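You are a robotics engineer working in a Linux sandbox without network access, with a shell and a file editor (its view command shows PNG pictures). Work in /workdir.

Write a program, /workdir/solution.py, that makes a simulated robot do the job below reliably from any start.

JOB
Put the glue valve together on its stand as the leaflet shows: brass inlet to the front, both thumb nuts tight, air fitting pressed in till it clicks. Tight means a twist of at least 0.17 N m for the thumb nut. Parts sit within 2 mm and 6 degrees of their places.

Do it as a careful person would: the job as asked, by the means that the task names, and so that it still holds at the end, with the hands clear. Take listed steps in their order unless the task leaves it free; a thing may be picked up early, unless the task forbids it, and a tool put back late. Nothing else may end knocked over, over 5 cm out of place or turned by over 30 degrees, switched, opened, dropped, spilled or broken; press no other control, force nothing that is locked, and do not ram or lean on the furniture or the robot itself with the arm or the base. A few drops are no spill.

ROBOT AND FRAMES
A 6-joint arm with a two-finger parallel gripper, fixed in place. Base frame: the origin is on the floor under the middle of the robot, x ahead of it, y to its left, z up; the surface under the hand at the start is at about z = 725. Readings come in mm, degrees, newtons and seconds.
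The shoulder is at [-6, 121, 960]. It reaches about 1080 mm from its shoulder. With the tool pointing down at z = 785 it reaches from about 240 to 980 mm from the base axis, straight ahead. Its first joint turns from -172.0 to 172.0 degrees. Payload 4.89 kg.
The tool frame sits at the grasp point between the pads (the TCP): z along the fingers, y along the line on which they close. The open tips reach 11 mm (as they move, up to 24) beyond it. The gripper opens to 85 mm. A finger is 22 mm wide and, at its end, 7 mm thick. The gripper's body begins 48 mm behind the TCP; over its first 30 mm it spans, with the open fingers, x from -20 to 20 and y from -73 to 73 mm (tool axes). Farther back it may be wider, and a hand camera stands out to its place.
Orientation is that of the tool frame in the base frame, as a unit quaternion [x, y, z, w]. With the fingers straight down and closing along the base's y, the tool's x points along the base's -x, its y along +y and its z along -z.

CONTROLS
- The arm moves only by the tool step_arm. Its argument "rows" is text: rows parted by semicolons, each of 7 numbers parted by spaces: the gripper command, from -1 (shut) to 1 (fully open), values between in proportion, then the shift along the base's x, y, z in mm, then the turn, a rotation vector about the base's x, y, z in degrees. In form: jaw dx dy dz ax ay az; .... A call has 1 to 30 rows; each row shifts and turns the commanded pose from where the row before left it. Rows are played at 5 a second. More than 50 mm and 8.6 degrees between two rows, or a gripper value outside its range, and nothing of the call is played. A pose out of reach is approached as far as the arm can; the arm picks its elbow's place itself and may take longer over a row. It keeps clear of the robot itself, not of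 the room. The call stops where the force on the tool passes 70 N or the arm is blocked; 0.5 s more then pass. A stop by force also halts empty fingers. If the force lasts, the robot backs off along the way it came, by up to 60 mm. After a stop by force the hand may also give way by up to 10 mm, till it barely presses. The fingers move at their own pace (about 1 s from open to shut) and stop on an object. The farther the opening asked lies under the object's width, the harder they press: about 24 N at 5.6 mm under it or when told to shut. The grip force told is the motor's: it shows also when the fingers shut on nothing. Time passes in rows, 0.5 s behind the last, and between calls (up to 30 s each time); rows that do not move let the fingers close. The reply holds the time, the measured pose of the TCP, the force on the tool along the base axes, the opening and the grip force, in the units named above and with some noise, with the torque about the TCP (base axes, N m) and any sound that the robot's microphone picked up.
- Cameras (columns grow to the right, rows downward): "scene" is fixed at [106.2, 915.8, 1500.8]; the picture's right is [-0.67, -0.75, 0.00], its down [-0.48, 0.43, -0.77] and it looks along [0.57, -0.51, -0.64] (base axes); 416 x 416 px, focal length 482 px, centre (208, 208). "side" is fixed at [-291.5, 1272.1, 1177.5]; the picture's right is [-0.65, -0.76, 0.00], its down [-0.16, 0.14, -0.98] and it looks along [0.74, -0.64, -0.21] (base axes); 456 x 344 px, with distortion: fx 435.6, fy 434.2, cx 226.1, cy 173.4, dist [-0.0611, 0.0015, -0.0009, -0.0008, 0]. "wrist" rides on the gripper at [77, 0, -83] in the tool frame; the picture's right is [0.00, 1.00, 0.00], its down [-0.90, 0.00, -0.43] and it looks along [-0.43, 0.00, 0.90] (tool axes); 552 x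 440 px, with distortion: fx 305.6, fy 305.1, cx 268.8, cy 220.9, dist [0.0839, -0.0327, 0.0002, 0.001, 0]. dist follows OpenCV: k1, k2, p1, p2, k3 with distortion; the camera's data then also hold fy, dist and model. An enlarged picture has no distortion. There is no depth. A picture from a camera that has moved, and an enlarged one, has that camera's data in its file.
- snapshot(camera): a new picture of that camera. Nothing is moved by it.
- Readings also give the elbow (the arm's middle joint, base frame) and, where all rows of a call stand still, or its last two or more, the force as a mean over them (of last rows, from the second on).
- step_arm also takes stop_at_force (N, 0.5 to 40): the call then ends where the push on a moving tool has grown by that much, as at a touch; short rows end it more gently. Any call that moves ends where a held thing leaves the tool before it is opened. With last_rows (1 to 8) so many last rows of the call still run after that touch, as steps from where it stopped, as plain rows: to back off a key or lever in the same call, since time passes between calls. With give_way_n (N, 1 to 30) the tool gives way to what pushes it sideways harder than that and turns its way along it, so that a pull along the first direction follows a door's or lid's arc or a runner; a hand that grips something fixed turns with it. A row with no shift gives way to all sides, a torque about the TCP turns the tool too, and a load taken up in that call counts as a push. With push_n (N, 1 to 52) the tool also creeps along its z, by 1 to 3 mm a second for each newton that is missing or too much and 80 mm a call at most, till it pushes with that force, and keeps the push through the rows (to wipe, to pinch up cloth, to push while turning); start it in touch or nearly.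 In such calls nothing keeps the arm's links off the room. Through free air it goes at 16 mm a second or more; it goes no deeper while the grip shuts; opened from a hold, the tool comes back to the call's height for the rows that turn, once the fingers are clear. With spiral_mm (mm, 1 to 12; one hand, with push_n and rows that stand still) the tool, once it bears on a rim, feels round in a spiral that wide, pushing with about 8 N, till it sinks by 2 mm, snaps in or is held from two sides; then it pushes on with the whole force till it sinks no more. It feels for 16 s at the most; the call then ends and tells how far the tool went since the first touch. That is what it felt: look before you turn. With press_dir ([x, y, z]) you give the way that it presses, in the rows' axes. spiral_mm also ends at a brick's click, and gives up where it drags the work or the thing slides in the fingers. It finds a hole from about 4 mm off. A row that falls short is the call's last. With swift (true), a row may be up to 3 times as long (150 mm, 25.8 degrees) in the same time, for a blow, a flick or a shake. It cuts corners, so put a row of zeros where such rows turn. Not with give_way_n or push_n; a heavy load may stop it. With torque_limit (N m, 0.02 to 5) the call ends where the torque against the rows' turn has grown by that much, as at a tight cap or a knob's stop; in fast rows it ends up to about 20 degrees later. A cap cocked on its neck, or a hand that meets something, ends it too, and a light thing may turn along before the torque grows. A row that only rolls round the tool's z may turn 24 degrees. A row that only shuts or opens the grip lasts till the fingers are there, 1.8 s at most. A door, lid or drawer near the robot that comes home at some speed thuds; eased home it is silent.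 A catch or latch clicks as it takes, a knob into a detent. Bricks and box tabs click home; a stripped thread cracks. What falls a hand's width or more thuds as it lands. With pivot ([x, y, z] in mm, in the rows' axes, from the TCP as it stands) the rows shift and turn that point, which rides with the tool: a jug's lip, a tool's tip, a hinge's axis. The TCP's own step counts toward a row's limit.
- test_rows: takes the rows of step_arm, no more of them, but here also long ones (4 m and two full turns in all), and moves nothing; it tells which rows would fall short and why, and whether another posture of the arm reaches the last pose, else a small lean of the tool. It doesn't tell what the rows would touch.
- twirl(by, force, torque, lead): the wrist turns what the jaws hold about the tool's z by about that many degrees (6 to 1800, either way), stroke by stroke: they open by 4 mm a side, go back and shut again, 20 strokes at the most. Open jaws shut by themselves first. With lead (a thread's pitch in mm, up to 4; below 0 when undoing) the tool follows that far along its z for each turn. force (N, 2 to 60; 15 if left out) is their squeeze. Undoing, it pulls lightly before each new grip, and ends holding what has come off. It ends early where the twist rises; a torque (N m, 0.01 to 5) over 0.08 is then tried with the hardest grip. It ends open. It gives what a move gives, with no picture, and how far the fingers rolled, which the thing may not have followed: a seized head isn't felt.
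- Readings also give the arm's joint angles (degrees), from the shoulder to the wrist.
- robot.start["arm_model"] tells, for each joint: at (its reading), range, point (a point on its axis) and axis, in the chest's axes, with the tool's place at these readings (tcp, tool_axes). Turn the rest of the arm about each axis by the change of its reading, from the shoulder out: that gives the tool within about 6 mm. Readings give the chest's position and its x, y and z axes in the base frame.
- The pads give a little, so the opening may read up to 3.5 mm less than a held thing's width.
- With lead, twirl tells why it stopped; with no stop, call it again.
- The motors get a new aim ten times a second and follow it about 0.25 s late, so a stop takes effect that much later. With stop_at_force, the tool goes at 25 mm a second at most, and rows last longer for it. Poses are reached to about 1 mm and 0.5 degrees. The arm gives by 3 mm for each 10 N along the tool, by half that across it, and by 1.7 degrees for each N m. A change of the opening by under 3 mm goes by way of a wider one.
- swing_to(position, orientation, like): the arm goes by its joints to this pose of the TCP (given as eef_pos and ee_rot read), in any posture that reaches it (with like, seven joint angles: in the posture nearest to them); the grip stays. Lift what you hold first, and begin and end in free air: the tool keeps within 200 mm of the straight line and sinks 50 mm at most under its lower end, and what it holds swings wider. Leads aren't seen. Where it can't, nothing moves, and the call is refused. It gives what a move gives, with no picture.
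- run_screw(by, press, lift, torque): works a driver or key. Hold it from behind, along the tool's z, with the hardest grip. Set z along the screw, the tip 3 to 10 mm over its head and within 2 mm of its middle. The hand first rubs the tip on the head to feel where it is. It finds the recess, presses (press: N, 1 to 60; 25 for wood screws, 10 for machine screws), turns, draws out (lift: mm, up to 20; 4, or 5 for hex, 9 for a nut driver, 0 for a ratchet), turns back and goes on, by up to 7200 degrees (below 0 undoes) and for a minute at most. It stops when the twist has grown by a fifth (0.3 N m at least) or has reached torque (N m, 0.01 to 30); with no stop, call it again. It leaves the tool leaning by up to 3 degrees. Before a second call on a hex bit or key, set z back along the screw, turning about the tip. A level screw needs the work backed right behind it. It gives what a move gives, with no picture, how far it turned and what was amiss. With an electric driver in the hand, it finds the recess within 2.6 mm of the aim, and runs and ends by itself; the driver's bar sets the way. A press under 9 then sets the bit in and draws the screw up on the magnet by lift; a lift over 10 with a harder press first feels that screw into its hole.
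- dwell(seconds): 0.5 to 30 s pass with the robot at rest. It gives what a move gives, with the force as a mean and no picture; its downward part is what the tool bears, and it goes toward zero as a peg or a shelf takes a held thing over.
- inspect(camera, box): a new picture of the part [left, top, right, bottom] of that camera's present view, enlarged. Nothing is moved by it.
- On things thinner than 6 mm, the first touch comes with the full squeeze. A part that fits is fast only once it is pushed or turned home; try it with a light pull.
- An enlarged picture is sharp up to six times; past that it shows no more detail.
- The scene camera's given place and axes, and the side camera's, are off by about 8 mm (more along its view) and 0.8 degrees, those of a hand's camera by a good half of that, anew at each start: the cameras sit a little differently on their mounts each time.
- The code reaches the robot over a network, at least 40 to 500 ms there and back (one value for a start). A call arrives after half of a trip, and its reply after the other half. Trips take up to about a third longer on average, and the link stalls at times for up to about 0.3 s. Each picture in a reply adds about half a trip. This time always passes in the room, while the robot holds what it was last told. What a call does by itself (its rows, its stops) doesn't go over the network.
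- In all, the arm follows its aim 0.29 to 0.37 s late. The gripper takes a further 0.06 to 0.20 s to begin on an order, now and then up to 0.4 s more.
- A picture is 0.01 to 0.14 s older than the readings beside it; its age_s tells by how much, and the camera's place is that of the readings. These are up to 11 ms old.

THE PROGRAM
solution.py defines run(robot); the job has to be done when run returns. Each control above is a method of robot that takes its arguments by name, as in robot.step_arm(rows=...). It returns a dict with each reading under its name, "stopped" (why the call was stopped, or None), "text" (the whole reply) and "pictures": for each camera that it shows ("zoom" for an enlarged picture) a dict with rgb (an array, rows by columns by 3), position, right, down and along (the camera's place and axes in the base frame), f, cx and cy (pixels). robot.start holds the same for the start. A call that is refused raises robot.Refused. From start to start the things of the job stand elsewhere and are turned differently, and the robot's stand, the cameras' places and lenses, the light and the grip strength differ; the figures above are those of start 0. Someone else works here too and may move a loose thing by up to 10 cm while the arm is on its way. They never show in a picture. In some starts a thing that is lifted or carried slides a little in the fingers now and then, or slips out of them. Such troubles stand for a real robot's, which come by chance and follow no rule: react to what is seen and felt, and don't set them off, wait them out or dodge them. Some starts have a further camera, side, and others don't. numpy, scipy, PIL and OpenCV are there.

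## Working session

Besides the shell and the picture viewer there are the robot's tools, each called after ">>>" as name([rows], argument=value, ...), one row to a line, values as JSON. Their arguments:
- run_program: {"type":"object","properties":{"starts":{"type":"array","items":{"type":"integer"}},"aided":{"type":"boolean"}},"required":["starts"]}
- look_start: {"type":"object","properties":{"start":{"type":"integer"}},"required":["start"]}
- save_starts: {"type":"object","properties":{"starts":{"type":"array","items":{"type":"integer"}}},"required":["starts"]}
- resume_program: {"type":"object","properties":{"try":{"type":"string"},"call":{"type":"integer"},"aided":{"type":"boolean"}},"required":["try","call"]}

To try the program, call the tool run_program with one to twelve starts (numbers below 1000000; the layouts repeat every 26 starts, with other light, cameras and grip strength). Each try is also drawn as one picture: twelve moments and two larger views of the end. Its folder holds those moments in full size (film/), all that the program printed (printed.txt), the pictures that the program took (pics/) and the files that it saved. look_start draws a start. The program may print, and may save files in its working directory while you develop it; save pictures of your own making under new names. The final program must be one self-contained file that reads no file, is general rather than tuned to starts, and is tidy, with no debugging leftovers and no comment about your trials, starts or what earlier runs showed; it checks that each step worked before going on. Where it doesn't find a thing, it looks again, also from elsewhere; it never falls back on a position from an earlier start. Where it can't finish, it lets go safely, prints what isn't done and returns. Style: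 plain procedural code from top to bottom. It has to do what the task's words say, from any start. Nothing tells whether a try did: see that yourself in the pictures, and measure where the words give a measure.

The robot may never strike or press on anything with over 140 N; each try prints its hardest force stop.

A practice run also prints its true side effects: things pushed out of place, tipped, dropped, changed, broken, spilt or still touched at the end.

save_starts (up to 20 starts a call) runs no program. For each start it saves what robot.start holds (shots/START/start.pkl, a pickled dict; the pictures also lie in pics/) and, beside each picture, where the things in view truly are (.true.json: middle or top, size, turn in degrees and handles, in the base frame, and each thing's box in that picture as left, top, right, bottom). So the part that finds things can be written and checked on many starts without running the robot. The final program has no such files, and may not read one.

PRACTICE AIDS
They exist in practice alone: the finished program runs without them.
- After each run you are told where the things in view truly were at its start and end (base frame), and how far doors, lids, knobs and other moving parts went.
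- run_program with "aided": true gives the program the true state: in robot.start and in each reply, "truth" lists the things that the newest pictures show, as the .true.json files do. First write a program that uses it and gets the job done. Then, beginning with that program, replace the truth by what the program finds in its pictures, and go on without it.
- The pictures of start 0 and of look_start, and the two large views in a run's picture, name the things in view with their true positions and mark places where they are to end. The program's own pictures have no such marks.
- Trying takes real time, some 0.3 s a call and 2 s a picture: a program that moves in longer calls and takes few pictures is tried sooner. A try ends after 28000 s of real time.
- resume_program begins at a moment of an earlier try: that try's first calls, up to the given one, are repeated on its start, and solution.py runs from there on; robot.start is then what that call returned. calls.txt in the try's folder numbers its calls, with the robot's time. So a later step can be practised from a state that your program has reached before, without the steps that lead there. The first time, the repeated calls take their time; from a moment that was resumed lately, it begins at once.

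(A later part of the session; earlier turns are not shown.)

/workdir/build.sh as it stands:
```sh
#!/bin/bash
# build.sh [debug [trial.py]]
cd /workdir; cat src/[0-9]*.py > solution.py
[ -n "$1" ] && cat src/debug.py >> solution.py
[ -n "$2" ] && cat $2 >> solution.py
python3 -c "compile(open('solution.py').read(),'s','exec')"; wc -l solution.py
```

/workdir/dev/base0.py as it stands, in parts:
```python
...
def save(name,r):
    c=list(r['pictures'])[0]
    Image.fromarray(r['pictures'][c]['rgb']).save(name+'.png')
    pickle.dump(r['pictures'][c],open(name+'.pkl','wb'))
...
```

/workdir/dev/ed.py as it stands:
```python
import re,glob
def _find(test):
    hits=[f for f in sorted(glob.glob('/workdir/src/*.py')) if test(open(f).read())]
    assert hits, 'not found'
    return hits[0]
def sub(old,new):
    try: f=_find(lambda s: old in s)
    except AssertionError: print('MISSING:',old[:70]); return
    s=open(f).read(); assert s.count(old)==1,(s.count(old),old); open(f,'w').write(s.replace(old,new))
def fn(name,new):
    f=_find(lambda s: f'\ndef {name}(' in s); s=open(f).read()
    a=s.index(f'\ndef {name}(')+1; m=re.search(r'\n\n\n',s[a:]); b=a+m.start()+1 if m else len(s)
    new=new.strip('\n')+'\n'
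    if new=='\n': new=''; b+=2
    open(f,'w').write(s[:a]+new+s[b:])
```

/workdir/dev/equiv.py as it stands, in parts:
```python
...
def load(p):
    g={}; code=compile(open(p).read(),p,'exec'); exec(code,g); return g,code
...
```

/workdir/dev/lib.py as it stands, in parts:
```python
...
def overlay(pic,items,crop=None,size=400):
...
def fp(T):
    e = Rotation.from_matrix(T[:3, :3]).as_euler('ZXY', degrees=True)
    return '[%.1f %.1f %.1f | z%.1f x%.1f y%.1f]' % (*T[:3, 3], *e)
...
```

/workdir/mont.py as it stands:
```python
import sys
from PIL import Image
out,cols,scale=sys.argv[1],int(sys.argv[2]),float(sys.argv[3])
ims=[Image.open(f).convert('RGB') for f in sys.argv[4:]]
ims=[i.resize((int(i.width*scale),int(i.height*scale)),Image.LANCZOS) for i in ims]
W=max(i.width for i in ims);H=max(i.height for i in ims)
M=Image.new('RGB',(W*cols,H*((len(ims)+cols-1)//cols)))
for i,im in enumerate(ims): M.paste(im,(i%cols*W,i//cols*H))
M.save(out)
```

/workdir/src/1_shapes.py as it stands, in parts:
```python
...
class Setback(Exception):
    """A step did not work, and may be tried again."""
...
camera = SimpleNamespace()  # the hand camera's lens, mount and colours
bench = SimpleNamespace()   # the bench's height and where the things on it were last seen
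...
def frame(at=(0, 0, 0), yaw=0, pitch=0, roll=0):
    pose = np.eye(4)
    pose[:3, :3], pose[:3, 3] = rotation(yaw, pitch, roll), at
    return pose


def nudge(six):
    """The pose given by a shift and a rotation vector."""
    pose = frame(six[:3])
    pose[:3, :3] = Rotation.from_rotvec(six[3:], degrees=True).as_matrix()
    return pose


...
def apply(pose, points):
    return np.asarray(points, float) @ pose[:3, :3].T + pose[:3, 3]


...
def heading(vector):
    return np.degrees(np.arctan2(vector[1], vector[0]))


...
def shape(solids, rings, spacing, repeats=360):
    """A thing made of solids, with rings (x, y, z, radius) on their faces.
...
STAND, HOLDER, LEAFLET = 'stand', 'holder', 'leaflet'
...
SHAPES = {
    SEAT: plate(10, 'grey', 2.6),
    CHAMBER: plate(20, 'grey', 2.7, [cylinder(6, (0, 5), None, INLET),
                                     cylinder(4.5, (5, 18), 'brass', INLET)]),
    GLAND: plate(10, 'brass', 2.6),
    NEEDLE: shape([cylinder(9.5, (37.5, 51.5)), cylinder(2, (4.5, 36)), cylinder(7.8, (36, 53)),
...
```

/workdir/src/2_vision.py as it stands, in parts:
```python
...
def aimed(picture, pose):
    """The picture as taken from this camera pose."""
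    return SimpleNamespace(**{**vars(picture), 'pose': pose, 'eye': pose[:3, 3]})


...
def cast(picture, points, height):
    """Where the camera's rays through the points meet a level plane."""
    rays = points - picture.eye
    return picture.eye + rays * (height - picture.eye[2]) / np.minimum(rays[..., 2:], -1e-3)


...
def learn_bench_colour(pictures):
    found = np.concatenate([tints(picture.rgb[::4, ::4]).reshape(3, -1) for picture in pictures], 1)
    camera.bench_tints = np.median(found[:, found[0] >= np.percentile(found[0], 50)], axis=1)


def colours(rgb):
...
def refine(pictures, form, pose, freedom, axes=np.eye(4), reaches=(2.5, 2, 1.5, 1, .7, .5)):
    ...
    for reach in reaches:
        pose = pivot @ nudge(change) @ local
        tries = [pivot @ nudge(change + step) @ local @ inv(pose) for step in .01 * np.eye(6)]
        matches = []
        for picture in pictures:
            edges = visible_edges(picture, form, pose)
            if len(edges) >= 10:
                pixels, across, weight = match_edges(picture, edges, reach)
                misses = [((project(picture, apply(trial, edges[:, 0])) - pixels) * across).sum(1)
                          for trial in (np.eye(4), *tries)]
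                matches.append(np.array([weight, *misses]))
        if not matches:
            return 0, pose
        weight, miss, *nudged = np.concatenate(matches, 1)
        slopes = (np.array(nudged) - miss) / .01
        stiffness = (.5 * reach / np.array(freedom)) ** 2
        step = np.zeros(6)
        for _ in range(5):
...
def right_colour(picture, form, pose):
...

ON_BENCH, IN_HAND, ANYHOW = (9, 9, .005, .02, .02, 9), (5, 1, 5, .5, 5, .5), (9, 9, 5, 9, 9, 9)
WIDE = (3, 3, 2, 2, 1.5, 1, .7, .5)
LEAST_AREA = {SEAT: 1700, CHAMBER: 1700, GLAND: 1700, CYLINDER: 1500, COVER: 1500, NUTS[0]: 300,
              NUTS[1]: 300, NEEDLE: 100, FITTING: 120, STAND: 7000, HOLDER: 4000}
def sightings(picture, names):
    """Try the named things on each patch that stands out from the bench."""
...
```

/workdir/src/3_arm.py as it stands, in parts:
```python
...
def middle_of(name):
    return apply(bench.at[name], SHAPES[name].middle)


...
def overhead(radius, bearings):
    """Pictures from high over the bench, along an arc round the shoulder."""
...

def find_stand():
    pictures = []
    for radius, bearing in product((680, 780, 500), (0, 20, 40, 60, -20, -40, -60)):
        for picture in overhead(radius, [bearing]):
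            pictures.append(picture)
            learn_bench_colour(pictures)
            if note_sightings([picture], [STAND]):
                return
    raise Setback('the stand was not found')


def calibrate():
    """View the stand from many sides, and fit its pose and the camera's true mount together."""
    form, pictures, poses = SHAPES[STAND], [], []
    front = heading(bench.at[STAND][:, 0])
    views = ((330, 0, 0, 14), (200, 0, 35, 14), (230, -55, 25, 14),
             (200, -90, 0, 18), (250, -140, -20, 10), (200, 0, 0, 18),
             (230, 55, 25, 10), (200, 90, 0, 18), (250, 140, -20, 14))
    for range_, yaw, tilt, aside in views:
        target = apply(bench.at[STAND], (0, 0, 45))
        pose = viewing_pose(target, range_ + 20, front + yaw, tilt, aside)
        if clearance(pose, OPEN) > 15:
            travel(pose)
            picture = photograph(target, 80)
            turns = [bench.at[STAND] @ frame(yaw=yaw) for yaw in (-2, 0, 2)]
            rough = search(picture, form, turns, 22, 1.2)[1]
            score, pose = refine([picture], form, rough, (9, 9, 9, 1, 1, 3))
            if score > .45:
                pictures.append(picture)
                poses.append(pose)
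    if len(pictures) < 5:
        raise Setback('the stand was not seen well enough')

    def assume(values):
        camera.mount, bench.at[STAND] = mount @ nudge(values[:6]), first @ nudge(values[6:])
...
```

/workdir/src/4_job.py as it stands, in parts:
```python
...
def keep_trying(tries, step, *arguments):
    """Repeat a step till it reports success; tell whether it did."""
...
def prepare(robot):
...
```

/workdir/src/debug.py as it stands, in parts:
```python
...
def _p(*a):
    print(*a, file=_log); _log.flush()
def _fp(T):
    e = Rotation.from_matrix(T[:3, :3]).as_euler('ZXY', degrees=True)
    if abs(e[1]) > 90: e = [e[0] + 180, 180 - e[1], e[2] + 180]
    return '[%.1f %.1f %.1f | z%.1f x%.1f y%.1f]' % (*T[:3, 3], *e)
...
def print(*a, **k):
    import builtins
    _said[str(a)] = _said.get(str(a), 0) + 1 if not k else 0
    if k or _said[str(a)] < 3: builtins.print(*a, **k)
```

>>> run_program(starts=[2604,7801,23402,41604,62405,104007,208010,286013,364014,520017,702018,962019])

```text
start 2604: the program ran to its end; ended at 1458 s after 549 calls; force stops 0; side effects: none; picture: runs/044_start2604/film.png
truly, at the start (base frame, mm): seat plate middle [592.0, 549.0, 730.0], turned 119.0 degrees; glue chamber middle [751.0, 674.0, 735.0], turned 81.0 degrees; gland plate middle [727.0, 806.0, 730.0], turned 0.0 degrees; air cylinder middle [762.0, 110.0, 736.0], turned 170.0 degrees; cylinder cover middle [609.0, 431.0, 730.0], turned -44.0 degrees; piston needle middle [832.0, 251.0, 734.0], turned 45.0 degrees; thumb nut middle [625.0, 676.0, 733.0], turned 21.0 degrees; thumb nut middle [730.0, 543.0, 733.0], turned -36.0 degrees; air fitting middle [810.0, 300.0, 774.0], turned 0.0 degrees
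truly, at the end (base frame, mm): seat plate middle [771.0, 440.0, 766.0], turned 90.0 degrees; glue chamber middle [761.0, 440.0, 781.0], turned -90.0 degrees; gland plate middle [770.0, 440.0, 796.0], turned 90.0 degrees; air cylinder middle [770.0, 439.0, 812.0], turned -90.0 degrees; cylinder cover middle [770.0, 439.0, 828.0], turned 90.0 degrees; piston needle middle [770.0, 440.0, 791.0], turned 162.0 degrees; thumb nut middle [770.0, 466.0, 841.0], turned -33.0 degrees; thumb nut middle [770.0, 414.0, 841.0], turned -119.0 degrees; air fitting middle [770.0, 439.0, 842.0], turned 75.0 degrees; leaflet middle [959.0, 566.0, 858.0], turned -80.0 degrees
Setback: the gland plate touched down too early.
Setback: the cylinder cover left the fingers.
The valve is put together.

start 7801: the program ran to its end; ended at 287 s after 190 calls; force stops 0; side effects: none; picture: runs/044_start7801/film.png
truly, at the start (base frame, mm): seat plate middle [869.0, 263.0, 730.0], turned 166.0 degrees; glue chamber middle [543.0, 370.0, 735.0], turned 102.0 degrees; gland plate middle [795.0, 654.0, 730.0], turned 65.0 degrees; air cylinder middle [851.0, 56.0, 736.0], turned -44.0 degrees; cylinder cover middle [797.0, 413.0, 730.0], turned -106.0 degrees; piston needle middle [897.0, 367.0, 734.0], turned 71.0 degrees; thumb nut middle [609.0, 560.0, 733.0], turned -164.0 degrees; thumb nut middle [692.0, 484.0, 733.0], turned 156.0 degrees; air fitting middle [810.0, 150.0, 774.0], turned 0.0 degrees
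truly, at the end (base frame, mm): seat plate middle [869.0, 263.0, 730.0], turned 166.0 degrees; glue chamber middle [543.0, 370.0, 735.0], turned 102.0 degrees; gland plate middle [795.0, 654.0, 730.0], turned 65.0 degrees; air cylinder middle [851.0, 56.0, 736.0], turned -44.0 degrees; cylinder cover middle [797.0, 413.0, 730.0], turned -106.0 degrees; piston needle middle [897.0, 367.0, 734.0], turned 71.0 degrees; thumb nut middle [609.0, 560.0, 733.0], turned -164.0 degrees; thumb nut middle [692.0, 484.0, 733.0], turned 156.0 degrees; air fitting middle [810.0, 150.0, 774.0], turned 0.0 degrees
Setback: the stand was not found.
Setback: the stand was not found.
Setback: the stand was not found.
Not done: seat plate, glue chamber, gland plate, piston needle, air cylinder, cylinder cover, first thumb nut, second thumb nut, air fitting.

start 23402: the program ran to its end; ended at 1106 s after 436 calls; force stops 0; side effects: none; picture: runs/044_start23402/film.png
truly, at the start (base frame, mm): seat plate middle [596.0, 493.0, 730.0], turned -20.0 degrees; glue chamber middle [766.0, 381.0, 735.0], turned -150.0 degrees; gland plate middle [645.0, 765.0, 730.0], turned -30.0 degrees; air cylinder middle [552.0, 297.0, 736.0], turned -68.0 degrees; cylinder cover middle [505.0, 167.0, 730.0], turned 67.0 degrees; piston needle middle [590.0, 123.0, 734.0], turned 30.0 degrees; thumb nut middle [592.0, 660.0, 733.0], turned -4.0 degrees; thumb nut middle [527.0, 581.0, 733.0], turned -135.0 degrees; air fitting middle [710.0, 250.0, 774.0], turned 0.0 degrees
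truly, at the end (base frame, mm): seat plate middle [670.0, 391.0, 766.0], turned 90.0 degrees; glue chamber middle [661.0, 390.0, 781.0], turned -90.0 degrees; gland plate middle [670.0, 391.0, 796.0], turned 90.0 degrees; air cylinder middle [671.0, 390.0, 812.0], turned 90.0 degrees; cylinder cover middle [670.0, 390.0, 828.0], turned 90.0 degrees; piston needle middle [670.0, 391.0, 791.0], turned 179.0 degrees; thumb nut middle [670.0, 364.0, 841.0], turned -70.0 degrees; thumb nut middle [670.0, 416.0, 841.0], turned 179.0 degrees; air fitting middle [670.0, 390.0, 842.0], turned 75.0 degrees; leaflet middle [941.0, 449.0, 858.0], turned -91.0 degrees
Setback: the glue chamber has moved.
The valve is put together.

start 41604: the program ran to its end; ended at 1329 s after 540 calls; force stops 0; side effects: none; picture: runs/044_start41604/film.png
truly, at the start (base frame, mm): seat plate middle [592.0, 549.0, 730.0], turned 119.0 degrees; glue chamber middle [751.0, 674.0, 735.0], turned 81.0 degrees; gland plate middle [727.0, 806.0, 730.0], turned 0.0 degrees; air cylinder middle [762.0, 110.0, 736.0], turned 170.0 degrees; cylinder cover middle [609.0, 431.0, 730.0], turned -44.0 degrees; piston needle middle [832.0, 251.0, 734.0], turned 45.0 degrees; thumb nut middle [625.0, 676.0, 733.0], turned 21.0 degrees; thumb nut middle [730.0, 543.0, 733.0], turned -36.0 degrees; air fitting middle [810.0, 300.0, 774.0], turned 0.0 degrees
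truly, at the end (base frame, mm): seat plate middle [770.0, 440.0, 766.0], turned 90.0 degrees; glue chamber middle [761.0, 440.0, 781.0], turned -90.0 degrees; gland plate middle [770.0, 440.0, 796.0], turned 90.0 degrees; air cylinder middle [770.0, 440.0, 812.0], turned -90.0 degrees; cylinder cover middle [770.0, 440.0, 828.0], turned 90.0 degrees; piston needle middle [770.0, 440.0, 791.0], turned 55.0 degrees; thumb nut middle [770.0, 466.0, 841.0], turned -21.0 degrees; thumb nut middle [770.0, 414.0, 841.0], turned -119.0 degrees; air fitting middle [770.0, 440.0, 842.0], turned 75.0 degrees; leaflet middle [959.0, 566.0, 858.0], turned -80.0 degrees
Setback: the seat plate left the fingers.
Setback: the glue chamber left the fingers.
Setback: the glue chamber left the fingers.
Setback: the piston needle left the fingers.
The valve is put together.

start 62405: the program ran to its end; ended at 1076 s after 450 calls; force stops 0; side effects: none; picture: runs/044_start62405/film.png
truly, at the start (base frame, mm): seat plate middle [766.0, 567.0, 730.0], turned -140.0 degrees; glue chamber middle [464.0, 695.0, 735.0], turned -141.0 degrees; gland plate middle [631.0, 530.0, 730.0], turned -59.0 degrees; air cylinder middle [742.0, 179.0, 736.0], turned -20.0 degrees; cylinder cover middle [580.0, 397.0, 730.0], turned -1.0 degrees; piston needle middle [502.0, 167.0, 734.0], turned -157.0 degrees; thumb nut middle [587.0, 757.0, 733.0], turned -84.0 degrees; thumb nut middle [729.0, 664.0, 733.0], turned 44.0 degrees; air fitting middle [760.0, 300.0, 774.0], turned 0.0 degrees
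truly, at the end (base frame, mm): seat plate middle [720.0, 441.0, 766.0], turned -90.0 degrees; glue chamber middle [710.0, 441.0, 781.0], turned -90.0 degrees; gland plate middle [721.0, 441.0, 796.0], turned -90.0 degrees; air cylinder middle [720.0, 440.0, 812.0], turned 90.0 degrees; cylinder cover middle [720.0, 439.0, 828.0], turned 90.0 degrees; piston needle middle [720.0, 440.0, 791.0], turned 179.0 degrees; thumb nut middle [720.0, 414.0, 841.0], turned -139.0 degrees; thumb nut middle [720.0, 466.0, 841.0], turned -11.0 degrees; air fitting middle [720.0, 439.0, 842.0], turned 75.0 degrees; leaflet middle [989.0, 440.0, 858.0], turned -90.0 degrees
The valve is put together.

start 104007: the program ran to its end; ended at 1256 s after 460 calls; force stops 0; side effects: none; picture: runs/044_start104007/film.png
truly, at the start (base frame, mm): seat plate middle [547.0, 302.0, 730.0], turned -3.0 degrees; glue chamber middle [799.0, 751.0, 735.0], turned 173.0 degrees; gland plate middle [793.0, 584.0, 730.0], turned 53.0 degrees; air cylinder middle [829.0, 283.0, 736.0], turned 91.0 degrees; cylinder cover middle [592.0, 433.0, 730.0], turned -139.0 degrees; piston needle middle [821.0, 496.0, 734.0], turned 166.0 degrees; thumb nut middle [599.0, 662.0, 733.0], turned -3.0 degrees; thumb nut middle [663.0, 617.0, 733.0], turned -146.0 degrees; air fitting middle [760.0, 300.0, 774.0], turned 0.0 degrees
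truly, at the end (base frame, mm): seat plate middle [720.0, 441.0, 766.0], turned 90.0 degrees; glue chamber middle [712.0, 441.0, 781.0], turned -90.0 degrees; gland plate middle [721.0, 441.0, 796.0], turned 90.0 degrees; air cylinder middle [719.0, 439.0, 812.0], turned 90.0 degrees; cylinder cover middle [720.0, 439.0, 828.0], turned -90.0 degrees; piston needle middle [720.0, 440.0, 791.0], turned 168.0 degrees; thumb nut middle [720.0, 414.0, 841.0], turned -67.0 degrees; thumb nut middle [720.0, 466.0, 841.0], turned -180.0 degrees; air fitting middle [720.0, 439.0, 842.0], turned 71.0 degrees; leaflet middle [993.0, 489.0, 858.0], turned -90.0 degrees
Setback: the seat plate left the fingers.
The valve is put together.

start 208010: the program ran to its end; ended at 1431 s after 580 calls; force stops 0; side effects: none; picture: runs/044_start208010/film.png
truly, at the start (base frame, mm): seat plate middle [829.0, 394.0, 730.0], turned -13.0 degrees; glue chamber middle [921.0, 537.0, 735.0], turned 57.0 degrees; gland plate middle [534.0, 430.0, 730.0], turned 72.0 degrees; air cylinder middle [666.0, -74.0, 736.0], turned -31.0 degrees; cylinder cover middle [655.0, 106.0, 730.0], turned 80.0 degrees; piston needle middle [793.0, 323.0, 734.0], turned -6.0 degrees; thumb nut middle [744.0, 530.0, 733.0], turned 36.0 degrees; thumb nut middle [821.0, 481.0, 733.0], turned 3.0 degrees; air fitting middle [860.0, 100.0, 774.0], turned 0.0 degrees
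truly, at the end (base frame, mm): seat plate middle [821.0, 241.0, 766.0], turned 90.0 degrees; glue chamber middle [811.0, 241.0, 781.0], turned -90.0 degrees; gland plate middle [820.0, 240.0, 796.0], turned 90.0 degrees; air cylinder middle [821.0, 239.0, 812.0], turned 90.0 degrees; cylinder cover middle [821.0, 240.0, 828.0], turned 90.0 degrees; piston needle middle [820.0, 240.0, 791.0], turned -169.0 degrees; thumb nut middle [820.0, 214.0, 841.0], turned -25.0 degrees; thumb nut middle [820.0, 266.0, 841.0], turned -29.0 degrees; air fitting middle [821.0, 240.0, 842.0], turned 90.0 degrees; leaflet middle [1047.0, 186.0, 858.0], turned -78.0 degrees
Setback: the glue chamber left the fingers.
Setback: the second thumb nut left the fingers.
The valve is put together.

start 286013: the program ran to its end; ended at 1279 s after 502 calls; force stops 0; side effects: none; picture: runs/044_start286013/film.png
truly, at the start (base frame, mm): seat plate middle [638.0, 264.0, 730.0], turned -24.0 degrees; glue chamber middle [914.0, 429.0, 735.0], turned 117.0 degrees; gland plate middle [653.0, 386.0, 730.0], turned 141.0 degrees; air cylinder middle [873.0, 42.0, 736.0], turned -63.0 degrees; cylinder cover middle [521.0, 235.0, 730.0], turned 150.0 degrees; piston needle middle [948.0, 322.0, 735.0], turned 178.0 degrees; thumb nut middle [663.0, 611.0, 733.0], turned -29.0 degrees; thumb nut middle [725.0, 447.0, 733.0], turned 110.0 degrees; air fitting middle [860.0, 200.0, 774.0], turned 0.0 degrees
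truly, at the end (base frame, mm): seat plate middle [821.0, 340.0, 766.0], turned 90.0 degrees; glue chamber middle [811.0, 339.0, 781.0], turned -90.0 degrees; gland plate middle [820.0, 340.0, 796.0], turned -90.0 degrees; air cylinder middle [819.0, 339.0, 812.0], turned 90.0 degrees; cylinder cover middle [820.0, 339.0, 828.0], turned -90.0 degrees; piston needle middle [820.0, 340.0, 791.0], turned -11.0 degrees; thumb nut middle [820.0, 314.0, 841.0], turned -77.0 degrees; thumb nut middle [820.0, 366.0, 841.0], turned 60.0 degrees; air fitting middle [820.0, 339.0, 842.0], turned 86.0 degrees; leaflet middle [1082.0, 321.0, 858.0], turned -88.0 degrees
Setback: the glue chamber left the fingers.
Setback: the air cylinder left the fingers.
Setback: the air cylinder left the fingers.
Setback: the cylinder cover has moved.
The valve is put together.

start 364014: the program ran to its end; ended at 1352 s after 521 calls; force stops 0; side effects: none; picture: runs/044_start364014/film.png
truly, at the start (base frame, mm): seat plate middle [523.0, 482.0, 730.0], turned -138.0 degrees; glue chamber middle [749.0, 576.0, 735.0], turned -113.0 degrees; gland plate middle [671.0, 559.0, 730.0], turned -94.0 degrees; air cylinder middle [441.0, 356.0, 736.0], turned -8.0 degrees; cylinder cover middle [781.0, 272.0, 730.0], turned -29.0 degrees; piston needle middle [781.0, 142.0, 734.0], turned -72.0 degrees; thumb nut middle [592.0, 633.0, 733.0], turned -38.0 degrees; thumb nut middle [541.0, 590.0, 733.0], turned -33.0 degrees; air fitting middle [710.0, 200.0, 774.0], turned 0.0 degrees
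truly, at the end (base frame, mm): seat plate middle [670.0, 339.0, 766.0], turned -89.0 degrees; glue chamber middle [661.0, 340.0, 781.0], turned -90.0 degrees; gland plate middle [670.0, 340.0, 796.0], turned -90.0 degrees; air cylinder middle [670.0, 341.0, 812.0], turned 90.0 degrees; cylinder cover middle [671.0, 341.0, 828.0], turned -90.0 degrees; thumb nut middle [670.0, 314.0, 841.0], turned -103.0 degrees; thumb nut middle [670.0, 366.0, 841.0], turned -130.0 degrees; air fitting middle [671.0, 341.0, 842.0], turned 90.0 degrees; leaflet middle [940.0, 327.0, 858.0], turned -91.0 degrees
Setback: the glue chamber has moved.
Setback: the glue chamber left the fingers.
Setback: the glue chamber left the fingers.
Setback: the air cylinder left the fingers.
Setback: the first thumb nut left the fingers.
The valve is put together.

start 520017: the program ran to its end; ended at 1273 s after 496 calls; force stops 0; side effects: none; picture: runs/044_start520017/film.png
truly, at the start (base frame, mm): seat plate middle [658.0, 322.0, 730.0], turned -85.0 degrees; glue chamber middle [918.0, 376.0, 735.0], turned 137.0 degrees; gland plate middle [666.0, 499.0, 730.0], turned 41.0 degrees; air cylinder middle [921.0, 186.0, 736.0], turned 50.0 degrees; cylinder cover middle [708.0, 155.0, 730.0], turned 167.0 degrees; piston needle middle [816.0, 468.0, 751.0], turned 158.0 degrees; thumb nut middle [893.0, 618.0, 733.0], turned 177.0 degrees; thumb nut middle [679.0, 580.0, 733.0], turned 122.0 degrees; air fitting middle [860.0, 250.0, 774.0], turned 0.0 degrees
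truly, at the end (base frame, mm): seat plate middle [820.0, 391.0, 766.0], turned -90.0 degrees; glue chamber middle [811.0, 390.0, 781.0], turned -90.0 degrees; gland plate middle [820.0, 390.0, 796.0], turned 90.0 degrees; air cylinder middle [820.0, 390.0, 812.0], turned 90.0 degrees; cylinder cover middle [821.0, 391.0, 828.0], turned -90.0 degrees; piston needle middle [820.0, 391.0, 791.0], turned -125.0 degrees; thumb nut middle [820.0, 364.0, 841.0], turned 134.0 degrees; thumb nut middle [820.0, 416.0, 841.0], turned 68.0 degrees; air fitting middle [821.0, 391.0, 842.0], turned 75.0 degrees; leaflet middle [1091.0, 403.0, 858.0], turned -89.0 degrees
Setback: the seat plate has moved.
The valve is put together.

start 702018: the program ran to its end; ended at 1091 s after 386 calls; force stops 0; side effects: none; picture: runs/044_start702018/film.png
truly, at the start (base frame, mm): seat plate middle [796.0, 389.0, 730.0], turned 80.0 degrees; glue chamber middle [466.0, 431.0, 735.0], turned -99.0 degrees; gland plate middle [747.0, 553.0, 730.0], turned -47.0 degrees; air cylinder middle [757.0, 285.0, 736.0], turned -71.0 degrees; cylinder cover middle [429.0, 159.0, 730.0], turned -132.0 degrees; piston needle middle [552.0, 337.0, 734.0], turned -20.0 degrees; thumb nut middle [671.0, 614.0, 733.0], turned 7.0 degrees; thumb nut middle [591.0, 487.0, 733.0], turned -25.0 degrees; air fitting middle [710.0, 200.0, 774.0], turned 0.0 degrees
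truly, at the end (base frame, mm): seat plate middle [670.0, 340.0, 766.0], turned 90.0 degrees; glue chamber middle [661.0, 340.0, 781.0], turned -90.0 degrees; gland plate middle [670.0, 340.0, 796.0], turned 90.0 degrees; air cylinder middle [670.0, 340.0, 812.0], turned 90.0 degrees; cylinder cover middle [670.0, 340.0, 828.0], turned -90.0 degrees; piston needle middle [669.0, 340.0, 791.0], turned -178.0 degrees; thumb nut middle [670.0, 366.0, 841.0], turned -51.0 degrees; thumb nut middle [670.0, 314.0, 841.0], turned -68.0 degrees; air fitting middle [670.0, 340.0, 842.0], turned 86.0 degrees; leaflet middle [945.0, 309.0, 858.0], turned -90.0 degrees
The valve is put together.

start 962019: the program ran to its end; ended at 1133 s after 438 calls; force stops 0; side effects: none; picture: runs/044_start962019/film.png
truly, at the start (base frame, mm): seat plate middle [825.0, 326.0, 730.0], turned -3.0 degrees; glue chamber middle [857.0, 660.0, 735.0], turned 141.0 degrees; gland plate middle [751.0, 562.0, 730.0], turned -32.0 degrees; air cylinder middle [568.0, 215.0, 736.0], turned 67.0 degrees; cylinder cover middle [562.0, 419.0, 730.0], turned -72.0 degrees; piston needle middle [671.0, 338.0, 740.0], turned 112.0 degrees; thumb nut middle [553.0, 625.0, 733.0], turned -11.0 degrees; thumb nut middle [675.0, 635.0, 733.0], turned -30.0 degrees; air fitting middle [760.0, 250.0, 774.0], turned 0.0 degrees
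truly, at the end (base frame, mm): seat plate middle [720.0, 390.0, 766.0], turned 90.0 degrees; glue chamber middle [711.0, 391.0, 781.0], turned -90.0 degrees; gland plate middle [720.0, 391.0, 796.0], turned 90.0 degrees; air cylinder middle [721.0, 390.0, 812.0], turned 90.0 degrees; cylinder cover middle [720.0, 390.0, 828.0], turned -90.0 degrees; piston needle middle [720.0, 391.0, 791.0], turned -171.0 degrees; thumb nut middle [720.0, 416.0, 841.0], turned -67.0 degrees; thumb nut middle [720.0, 364.0, 841.0], turned -81.0 degrees; air fitting middle [720.0, 390.0, 842.0], turned 75.0 degrees; leaflet middle [989.0, 390.0, 858.0], turned -90.0 degrees
The valve is put together.
```

```bash
cd /workdir && A=runs/044_start7801/pics; F=$(ls $A/*zoom.png | sed -n '1,3p;8,9p'); echo $F | sed "s#$A/##g"; python3 mont.py pics/a.png 3 .7 $F $A/000_scene.png; cat $A/005_zoom.json; echo; cat $A/000_wrist.json; ls shots | tr '\n' ' '
```

```text
005_zoom.png 008_zoom.png 012_zoom.png 030_zoom.png 033_zoom.png
{"position": [739.2, 0.7, 1118.8], "right": [-0.0004, 1.0, -0.001], "down": [0.9026, 0.0006, 0.4306], "along": [0.4306, -0.0006, -0.9026], "f": 496.3, "cx": 279.1, "cy": 353.1, "age_s": 0.029}
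{"position": [313.4, 287.1, 1172.6], "right": [-0.0001, 1.0, -0.0008], "down": [0.9025, 0.0005, 0.4306], "along": [0.4306, -0.0007, -0.9025], "f": 305.6, "cx": 268.8, "cy": 220.9, "fy": 305.1, "dist": [0.0839, -0.0327, 0.0002, 0.001, 0], "model": "radial", "age_s": 0.039}0 1 10 1017 11 12 13 14 15 16 17 18 19 2 20 21 22 23 24 25 26 3 36 4 43 45 48 5 500013 6 69 7 8 9 
```

View /workdir/pics/a.png

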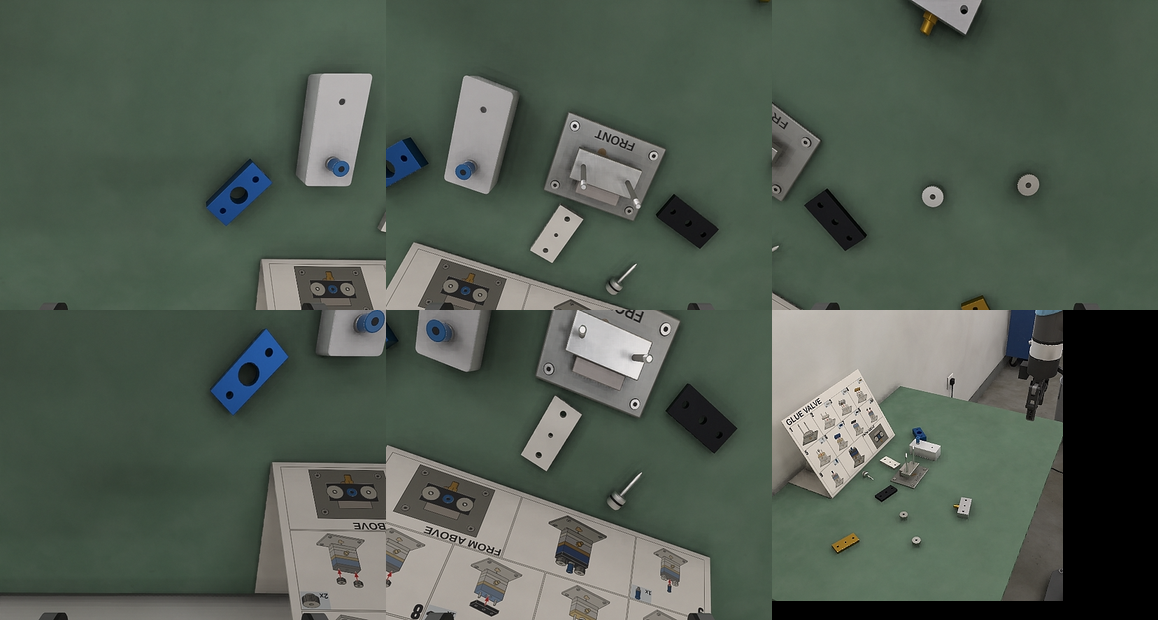

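```bash
cd /workdir && cat >> dev/lib.py <<'EOF'
def frompng(f):
    d=json.load(open(f[:-4]+'.json')); rgb=np.array(Image.open(f).convert('RGB'),np.float32)
    pose=nudge(np.r_[d['position'],Rotation.from_matrix(np.c_[d['right'],d['down'],d['along']]).as_rotvec(degrees=True)])
    return aimed(SimpleNamespace(rgb=cv2.GaussianBlur(rgb,(0,0),.7),f=d['f'],centre=np.array([d['cx'],d['cy']])-.5,unexplained=np.ones(rgb.shape[:2],np.float32),blinds=[]),pose)
EOF
cat > /tmp/t.py <<'EOF'
exec(open('/workdir/dev/lib.py').read())
bench.at={};bench.fallen=set();bench.done=[]
P=[frompng(f) for f in sorted(glob.glob('runs/044_start7801/pics/*zoom.png'))[:2]]
learn_bench_colour(P); print(camera.bench_tints)
q=P[1]; m=colours(q.rgb)
patches = cv2.morphologyEx((~m['bench']).astype(np.uint8), cv2.MORPH_CLOSE, np.ones((5, 5)))
n,l,st,_=cv2.connectedComponentsWithStats(patches); print(st[st[:,4]>200])
_s=search
def search(*a,**k):
    r=_s(*a,**k); print('search',a[3:],round(r[0],2),fp(r[1])); return r
_r=refine
def refine(*a,**k):
    r=_r(*a,**k); print('refine',round(r[0],2),fp(r[1]),right_colour(q,a[1],r[1])); return r
S=sightings(q,[STAND])
Image.fromarray(np.hstack([overlay(q,[(n,p,'%.2f'%s) for s,n,p in S],size=552)[56:496],np.dstack([patches*255,m['grey']*255,m['black']*255]).astype(np.uint8)[:440,:552]])).save('pics/a.png')
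EOF
python3 /tmp/t.py
```

```text
[0.17883205 0.02442288 4.5934825 ]
[[     0      0    552    443 187413]
 [    83    107    108    171  12605]
 [   225    160    176    156  16880]
 [     0    197     60     71   2590]
 [   389    281     85     73   3045]
 [   206    290     77     86   3272]
 [     0    346    348     97  17820]
 [   315    377     44     45    536]
 [   432    433     38     10    336]]
search (np.float64(46.09439253773064), np.float64(2.0)) 0.58 [775.5 284.5 725.0 | z-0.0 x0.0 y0.0]
refine 0.39 [775.9 284.5 725.0 | z-0.0 x-0.0 y-0.0] True
search (np.float64(113.50069945953688), np.float64(2.0)) 0.29 [1056.1 214.8 725.0 | z105.0 x0.0 y0.0]
refine 0.03 [1058.9 212.4 725.0 | z101.1 x-0.0 y-0.0] True
```

View /workdir/pics/a.png

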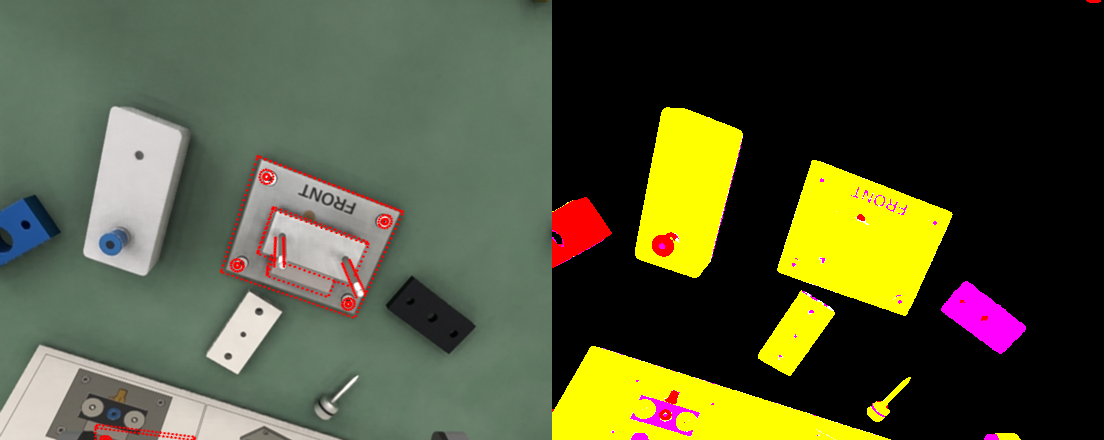

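```bash
cd /workdir && cat > /tmp/t.py <<'EOF'
exec(open('/workdir/dev/lib.py').read())
from multiprocessing import Pool
cv2.setNumThreads(1)
def one(r):
    bench.at={};bench.fallen=set();bench.done=[]
    P=[frompng(f) for f in sorted(glob.glob(r+'/pics/*zoom.png'))[:2]]
    learn_bench_colour(P); best=(0,0,0)
    for q in P:
        for s,_,p in sightings(q,[STAND]):
            s2,p2=refine([q],SHAPES[STAND],p,(9,9,30,1,1,3),reaches=(5,4,3,2,1.5,1))
            best=max(best,(s2,s,p2[2,3]-725))
    return (r[5:],*best)
R=Pool(8).map(one,[r for k in ('038','039','040','041','044') for r in glob.glob(f'runs/{k}_*')])
for r in sorted(R,key=lambda r:r[2])[:10]: print('%s free %.2f fixed %.2f dz %.1f'%r)
a=np.array([r[1:] for r in R]); print(len(a),a.min(0).round(2),a.max(0).round(2),a.std(0).round(2),a.mean(0).round(2))
EOF
OMP_NUM_THREADS=1 python3 /tmp/t.py; grep -h calib runs/03[0-8]*/log.txt | cut -c1-60 | sort -u | head -30
```

```text
040_start602449 free 0.00 fixed 0.00 dz 0.0
041_start5203 free 0.00 fixed 0.00 dz 0.0
040_start48207 free 0.11 fixed 0.10 dz -7.0
038_start107 free 0.11 fixed 0.11 dz 1.8
044_start7801 free 0.85 fixed 0.39 dz -19.0
038_start111 free 0.60 fixed 0.43 dz -9.1
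044_start364014 free 0.91 fixed 0.54 dz -16.1
039_start119 free 0.87 fixed 0.55 dz 13.6
038_start109 free 0.63 fixed 0.56 dz -4.9
040_start77314 free 0.84 fixed 0.59 dz -7.6
60 [  0.     0.   -18.95] [ 0.91  0.9  13.6 ] [0.21 0.2  5.07] [ 0.76  0.68 -3.27]
  calib [72.6 -3.7 -84.0 | z89.8 x-25.5 y0.1] [720.0 339.9 7
  calib [73.1 2.8 -82.7 | z89.7 x-25.5 y0.1] [819.9 290.1 72
  calib [74.5 -2.1 -83.2 | z90.0 x-25.2 y0.1] [819.9 240.0 7
  calib [75.1 -1.4 -82.8 | z89.8 x-24.9 y-0.1] [770.1 440.0 
  calib [75.9 3.4 -87.4 | z90.4 x-26.1 y0.5] [769.8 440.0 72
  calib [76.0 3.4 -86.0 | z89.5 x-25.6 y-0.2] [669.8 340.0 7
  calib [76.5 2.4 -84.2 | z90.3 x-25.3 y0.3] [669.9 390.0 72
  calib [76.6 0.7 -77.8 | z90.0 x-26.2 y0.6] [820.0 340.1 72
  calib [76.7 -1.3 -87.5 | z90.4 x-25.4 y0.3] [670.0 389.9 7
  calib [77.2 3.6 -86.7 | z89.9 x-25.5 y0.1] [770.1 239.9 72
  calib [77.4 0.5 -83.7 | z90.3 x-26.0 y0.4] [820.0 290.0 72
  calib [77.7 5.6 -82.9 | z90.3 x-25.5 y-0.6] [769.9 390.1 7
  calib [79.2 -1.2 -80.6 | z89.5 x-25.5 y-0.6] [769.9 390.0 
  calib [80.1 4.9 -85.6 | z90.3 x-25.8 y0.1] [719.8 439.9 72
  calib [80.4 2.4 -92.0 | z90.5 x-25.6 y-0.3] [720.1 439.9 7
  calib [81.1 6.7 -91.9 | z89.4 x-25.2 y-0.5] [669.8 439.8 7
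  calib [82.3 1.2 -91.5 | z90.0 x-25.3 y0.2] [769.8 240.0 72
  calib [83.6 1.5 -89.6 | z90.1 x-25.5 y0.3] [769.9 289.9 72
```

```bash
cd /workdir && cat > /tmp/e.py <<'EOF'
exec(open('/workdir/dev/ed.py').read())
fn('find_stand','''
def find_stand():
    """Look round for the stand. Its size in the picture tells how far forward the camera sits."""
    pictures = []
    for radius, bearing in product((680, 600, 780, 500), (0, 20, 40, 30, 10, 60, -20, -40, -60)):
        for picture in overhead(radius, [bearing]):
            pictures.append(picture)
            learn_bench_colour(pictures)
            for _, _, rough in sightings(picture, [STAND]):
                score, pose = refine([picture], SHAPES[STAND], rough, ANY_RANGE, reaches=WIDEST)
                foot = cast(picture, pose[:3, 3], bench.z)
                if score > .6 and norm(foot - pose[:3, 3]) < 50:
                    camera.mount = inv(picture.tool) @ frame(foot - pose[:3, 3]) @ picture.pose
                    bench.at[STAND] = frame(foot, heading(pose[:, 0]))
                    return
    raise Setback('the stand was not found')
''')
sub("""ON_BENCH, IN_HAND, ANYHOW = (9, 9, .005, .02, .02, 9), (5, 1, 5, .5, 5, .5), (9, 9, 5, 9, 9, 9)
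WIDE = (3, 3, 2, 2, 1.5, 1, .7, .5)
""","""# Freedoms and reaches for refine, and the least area of its colour that each thing shows.
ON_BENCH, IN_HAND = (9, 9, .005, .02, .02, 9), (5, 1, 5, .5, 5, .5)
ANY_RANGE, ANYHOW = (9, 9, 30, 1, 1, 3), (9, 9, 5, 9, 9, 9)
WIDE, WIDEST = (3, 3, 2, 2, 1.5, 1, .7, .5), (8, 6, 4, 3, 2, 1.5, 1, .7, .5)
""")
sub("refine([picture], form, rough, (9, 9, 9, 1, 1, 3))","refine([picture], form, rough, ANY_RANGE, reaches=WIDEST)")
sub("""apply(trial, edges[:, 0])) - pixels) * across).sum(1)
                          for trial in""","""apply(probe, edges[:, 0])) - pixels) * across).sum(1)
                          for probe in""")
EOF
python3 /tmp/e.py; cat > /tmp/t.py <<'EOF'
exec(open('/workdir/dev/lib.py').read())
from multiprocessing import Pool
cv2.setNumThreads(1)
def one(a):
    r,extra=a
    bench.at={};bench.fallen=set();bench.done=[]
    P=[frompng(f) for f in sorted(glob.glob(r+'/pics/*zoom.png'))[:3]]
    P=[aimed(q,q.pose@frame((0,0,extra))) for q in P]
    learn_bench_colour(P); best=(0,0); false=0
    for q in P:
        for s,_,p in sightings(q,[STAND]):
            s2,p2=refine([q],SHAPES[STAND],p,ANY_RANGE,reaches=WIDEST)
            foot=cast(q,p2[:3,3],725)
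            if 630<foot[0]<860 and 210<foot[1]<470 and abs(heading(p2[:,0]))<5: best=max(best,(s2,p2[2,3]-725))
            else: false=max(false,s2)
    return (*best,false)
runs=[r for k in ('039','040','044') for r in glob.glob(f'runs/{k}_*')]
with Pool(8) as pool:
  for extra in (0,-20,20):
    a=np.array(pool.map(one,[(r,extra) for r in runs]))
    print(extra,'lowest scores',np.sort(a[:,0])[:7].round(2),'their dz',a[a[:,0].argsort()[:4],1].round(0),'dz range',a[:,1].min().round(),a[:,1].max().round(),'false',np.sort(a[:,2])[-3:].round(2))
EOF
time OMP_NUM_THREADS=1 python3 /tmp/t.py
```

```text
0 lowest scores [0.59 0.61 0.64 0.66 0.68 0.7  0.76] their dz [ 0. -2. -2. -4.] dz range -19.0 14.0 false [0.2  0.22 0.28]
-20 lowest scores [0.59 0.62 0.64 0.66 0.68 0.7  0.76] their dz [18. 16. 16. 14.] dz range -1.0 32.0 false [0.23 0.24 0.28]
20 lowest scores [0.47 0.59 0.61 0.63 0.66 0.68 0.7 ] their dz [-17. -18. -20. -20.] dz range -33.0 -4.0 false [0.19 0.19 0.2 ]
real	1m10.026s
user	2m14.344s
sys	0m1.476s
```

```bash
cd /workdir && sed -i 's/if score > .6 and norm(foot/if score > .55 and norm(foot/' src/3_arm.py && cat > trials/mount.py <<'EOF'

def _trial(robot):
    rng = np.random.default_rng(int(np.asarray(robot.start['pictures']['wrist']['rgb']).sum()))
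    prepare(robot)
    e = rng.choice((-1, 1), 6) * (9, 9, 16, 1, 1, 1)
    camera.mount = camera.mount @ nudge(e)
    global least_squares, search
    _ls = least_squares; info = []
    def least_squares(f, x, **k):
        r = _ls(f, x, **k); info.append('n%d med%.3f' % (len(r.fun), np.median(abs(r.fun)))); return r
    ok = keep_trying(3, find_everything)
    _p('RESULT', ok, e[:3], info, 'stand', _fp(bench.at[STAND]), 'missing', set(SHAPES) - set(bench.at), 'leaflet', middle_of(LEAFLET).round() if LEAFLET in bench.at else None)
EOF
./build.sh debug trials/mount.py
```

```text
1699 solution.py
```

>>> run_program(starts=[7801,364014,119,107,602449,111], aided=true)

```text
start 7801: the program ran to its end; ended at 117 s after 80 calls; force stops 0; side effects: none; picture: runs/045_start7801/film.png
truly, at the start (base frame, mm): seat plate middle [869.0, 263.0, 730.0], turned 166.0 degrees; glue chamber middle [543.0, 370.0, 735.0], turned 102.0 degrees; gland plate middle [795.0, 654.0, 730.0], turned 65.0 degrees; air cylinder middle [851.0, 56.0, 736.0], turned -44.0 degrees; cylinder cover middle [797.0, 413.0, 730.0], turned -106.0 degrees; piston needle middle [897.0, 367.0, 734.0], turned 71.0 degrees; thumb nut middle [609.0, 560.0, 733.0], turned -164.0 degrees; thumb nut middle [692.0, 484.0, 733.0], turned 156.0 degrees; air fitting middle [810.0, 150.0, 774.0], turned 0.0 degrees
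truly, at the end (base frame, mm): seat plate middle [869.0, 263.0, 730.0], turned 166.0 degrees; glue chamber middle [543.0, 370.0, 735.0], turned 102.0 degrees; gland plate middle [795.0, 654.0, 730.0], turned 65.0 degrees; air cylinder middle [851.0, 56.0, 736.0], turned -44.0 degrees; cylinder cover middle [797.0, 413.0, 730.0], turned -106.0 degrees; piston needle middle [897.0, 367.0, 734.0], turned 71.0 degrees; thumb nut middle [609.0, 560.0, 733.0], turned -164.0 degrees; thumb nut middle [692.0, 484.0, 733.0], turned 156.0 degrees; air fitting middle [810.0, 150.0, 774.0], turned 0.0 degrees; leaflet middle [1041.0, 302.0, 858.0], turned -91.0 degrees

start 364014: the program ran to its end; ended at 122 s after 79 calls; force stops 0; side effects: none; picture: runs/045_start364014/film.png
truly, at the start (base frame, mm): seat plate middle [523.0, 482.0, 730.0], turned -138.0 degrees; glue chamber middle [749.0, 576.0, 735.0], turned -113.0 degrees; gland plate middle [671.0, 559.0, 730.0], turned -94.0 degrees; air cylinder middle [441.0, 356.0, 736.0], turned -8.0 degrees; cylinder cover middle [781.0, 272.0, 730.0], turned -29.0 degrees; piston needle middle [781.0, 142.0, 734.0], turned -72.0 degrees; thumb nut middle [592.0, 633.0, 733.0], turned -38.0 degrees; thumb nut middle [541.0, 590.0, 733.0], turned -33.0 degrees; air fitting middle [710.0, 200.0, 774.0], turned 0.0 degrees
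truly, at the end (base frame, mm): seat plate middle [523.0, 482.0, 730.0], turned -138.0 degrees; glue chamber middle [749.0, 576.0, 735.0], turned -113.0 degrees; gland plate middle [671.0, 559.0, 730.0], turned -94.0 degrees; air cylinder middle [441.0, 356.0, 736.0], turned -8.0 degrees; cylinder cover middle [781.0, 272.0, 730.0], turned -29.0 degrees; thumb nut middle [592.0, 633.0, 733.0], turned -38.0 degrees; thumb nut middle [541.0, 590.0, 733.0], turned -33.0 degrees; air fitting middle [710.0, 200.0, 774.0], turned 0.0 degrees; leaflet middle [940.0, 327.0, 858.0], turned -91.0 degrees

start 119: the program ran to its end; ended at 134 s after 79 calls; force stops 0; side effects: none; picture: runs/045_start119/film.png
truly, at the start (base frame, mm): seat plate middle [774.0, 441.0, 730.0], turned 102.0 degrees; glue chamber middle [567.0, 344.0, 735.0], turned -129.0 degrees; gland plate middle [657.0, 690.0, 730.0], turned 106.0 degrees; air cylinder middle [619.0, 220.0, 736.0], turned -178.0 degrees; cylinder cover middle [801.0, 279.0, 730.0], turned -77.0 degrees; piston needle middle [615.0, 141.0, 734.0], turned 170.0 degrees; thumb nut middle [587.0, 484.0, 733.0], turned -28.0 degrees; thumb nut middle [655.0, 474.0, 733.0], turned 75.0 degrees; air fitting middle [760.0, 150.0, 774.0], turned 0.0 degrees
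truly, at the end (base frame, mm): seat plate middle [774.0, 441.0, 730.0], turned 102.0 degrees; glue chamber middle [567.0, 344.0, 735.0], turned -129.0 degrees; gland plate middle [657.0, 690.0, 730.0], turned 106.0 degrees; air cylinder middle [619.0, 220.0, 736.0], turned -178.0 degrees; cylinder cover middle [801.0, 279.0, 730.0], turned -77.0 degrees; piston needle middle [615.0, 141.0, 734.0], turned 170.0 degrees; thumb nut middle [587.0, 484.0, 733.0], turned -28.0 degrees; thumb nut middle [655.0, 474.0, 733.0], turned 75.0 degrees; air fitting middle [760.0, 150.0, 774.0], turned 0.0 degrees; leaflet middle [973.0, 354.0, 858.0], turned -93.0 degrees

start 107: the program ran to its end; ended at 113 s after 82 calls; force stops 0; side effects: none; picture: runs/045_start107/film.png
truly, at the start (base frame, mm): seat plate middle [771.0, 408.0, 730.0], turned 168.0 degrees; glue chamber middle [725.0, 584.0, 735.0], turned 132.0 degrees; gland plate middle [516.0, 836.0, 730.0], turned 112.0 degrees; air cylinder middle [752.0, 224.0, 736.0], turned 23.0 degrees; cylinder cover middle [424.0, 353.0, 730.0], turned 86.0 degrees; piston needle middle [638.0, 214.0, 734.0], turned 128.0 degrees; thumb nut middle [553.0, 757.0, 733.0], turned 18.0 degrees; thumb nut middle [520.0, 571.0, 733.0], turned 47.0 degrees; air fitting middle [710.0, 300.0, 774.0], turned 0.0 degrees
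truly, at the end (base frame, mm): seat plate middle [771.0, 408.0, 730.0], turned 168.0 degrees; glue chamber middle [725.0, 584.0, 735.0], turned 132.0 degrees; gland plate middle [516.0, 836.0, 730.0], turned 112.0 degrees; air cylinder middle [752.0, 224.0, 736.0], turned 23.0 degrees; cylinder cover middle [424.0, 353.0, 730.0], turned 86.0 degrees; piston needle middle [638.0, 214.0, 734.0], turned 128.0 degrees; thumb nut middle [553.0, 757.0, 733.0], turned 18.0 degrees; thumb nut middle [520.0, 571.0, 733.0], turned 47.0 degrees; air fitting middle [710.0, 300.0, 774.0], turned 0.0 degrees; leaflet middle [933.0, 395.0, 858.0], turned -88.0 degrees

start 602449: the program ran to its end; ended at 363 s after 246 calls; force stops 0; side effects: none; picture: runs/045_start602449/film.png
truly, at the start (base frame, mm): seat plate middle [771.0, 408.0, 730.0], turned 168.0 degrees; glue chamber middle [725.0, 584.0, 735.0], turned 132.0 degrees; gland plate middle [516.0, 836.0, 730.0], turned 112.0 degrees; air cylinder middle [752.0, 224.0, 736.0], turned 23.0 degrees; cylinder cover middle [424.0, 353.0, 730.0], turned 86.0 degrees; piston needle middle [638.0, 214.0, 734.0], turned 128.0 degrees; thumb nut middle [553.0, 757.0, 733.0], turned 18.0 degrees; thumb nut middle [520.0, 571.0, 733.0], turned 47.0 degrees; air fitting middle [710.0, 300.0, 774.0], turned 0.0 degrees
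truly, at the end (base frame, mm): seat plate middle [771.0, 408.0, 730.0], turned 168.0 degrees; glue chamber middle [725.0, 584.0, 735.0], turned 132.0 degrees; gland plate middle [516.0, 836.0, 730.0], turned 112.0 degrees; air cylinder middle [752.0, 224.0, 736.0], turned 23.0 degrees; cylinder cover middle [424.0, 353.0, 730.0], turned 86.0 degrees; piston needle middle [638.0, 214.0, 734.0], turned 128.0 degrees; thumb nut middle [553.0, 757.0, 733.0], turned 18.0 degrees; thumb nut middle [520.0, 571.0, 733.0], turned 47.0 degrees; air fitting middle [710.0, 300.0, 774.0], turned 0.0 degrees; leaflet middle [933.0, 395.0, 858.0], turned -88.0 degrees
Setback: the stand was not seen well enough.
Setback: the stand was not seen well enough.

start 111: the program ran to its end; ended at 117 s after 79 calls; force stops 0; side effects: none; picture: runs/045_start111/film.png
truly, at the start (base frame, mm): seat plate middle [547.0, 302.0, 730.0], turned -3.0 degrees; glue chamber middle [799.0, 751.0, 735.0], turned 173.0 degrees; gland plate middle [793.0, 584.0, 730.0], turned 53.0 degrees; air cylinder middle [829.0, 283.0, 736.0], turned 91.0 degrees; cylinder cover middle [592.0, 433.0, 730.0], turned -139.0 degrees; piston needle middle [821.0, 496.0, 734.0], turned 166.0 degrees; thumb nut middle [599.0, 662.0, 733.0], turned -3.0 degrees; thumb nut middle [663.0, 617.0, 733.0], turned -146.0 degrees; air fitting middle [760.0, 300.0, 774.0], turned 0.0 degrees
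truly, at the end (base frame, mm): seat plate middle [547.0, 302.0, 730.0], turned -3.0 degrees; glue chamber middle [799.0, 751.0, 735.0], turned 173.0 degrees; gland plate middle [793.0, 584.0, 730.0], turned 53.0 degrees; air cylinder middle [829.0, 283.0, 736.0], turned 91.0 degrees; cylinder cover middle [592.0, 433.0, 730.0], turned -139.0 degrees; piston needle middle [821.0, 496.0, 734.0], turned 166.0 degrees; thumb nut middle [599.0, 662.0, 733.0], turned -3.0 degrees; thumb nut middle [663.0, 617.0, 733.0], turned -146.0 degrees; air fitting middle [760.0, 300.0, 774.0], turned 0.0 degrees; leaflet middle [993.0, 489.0, 858.0], turned -90.0 degrees
```

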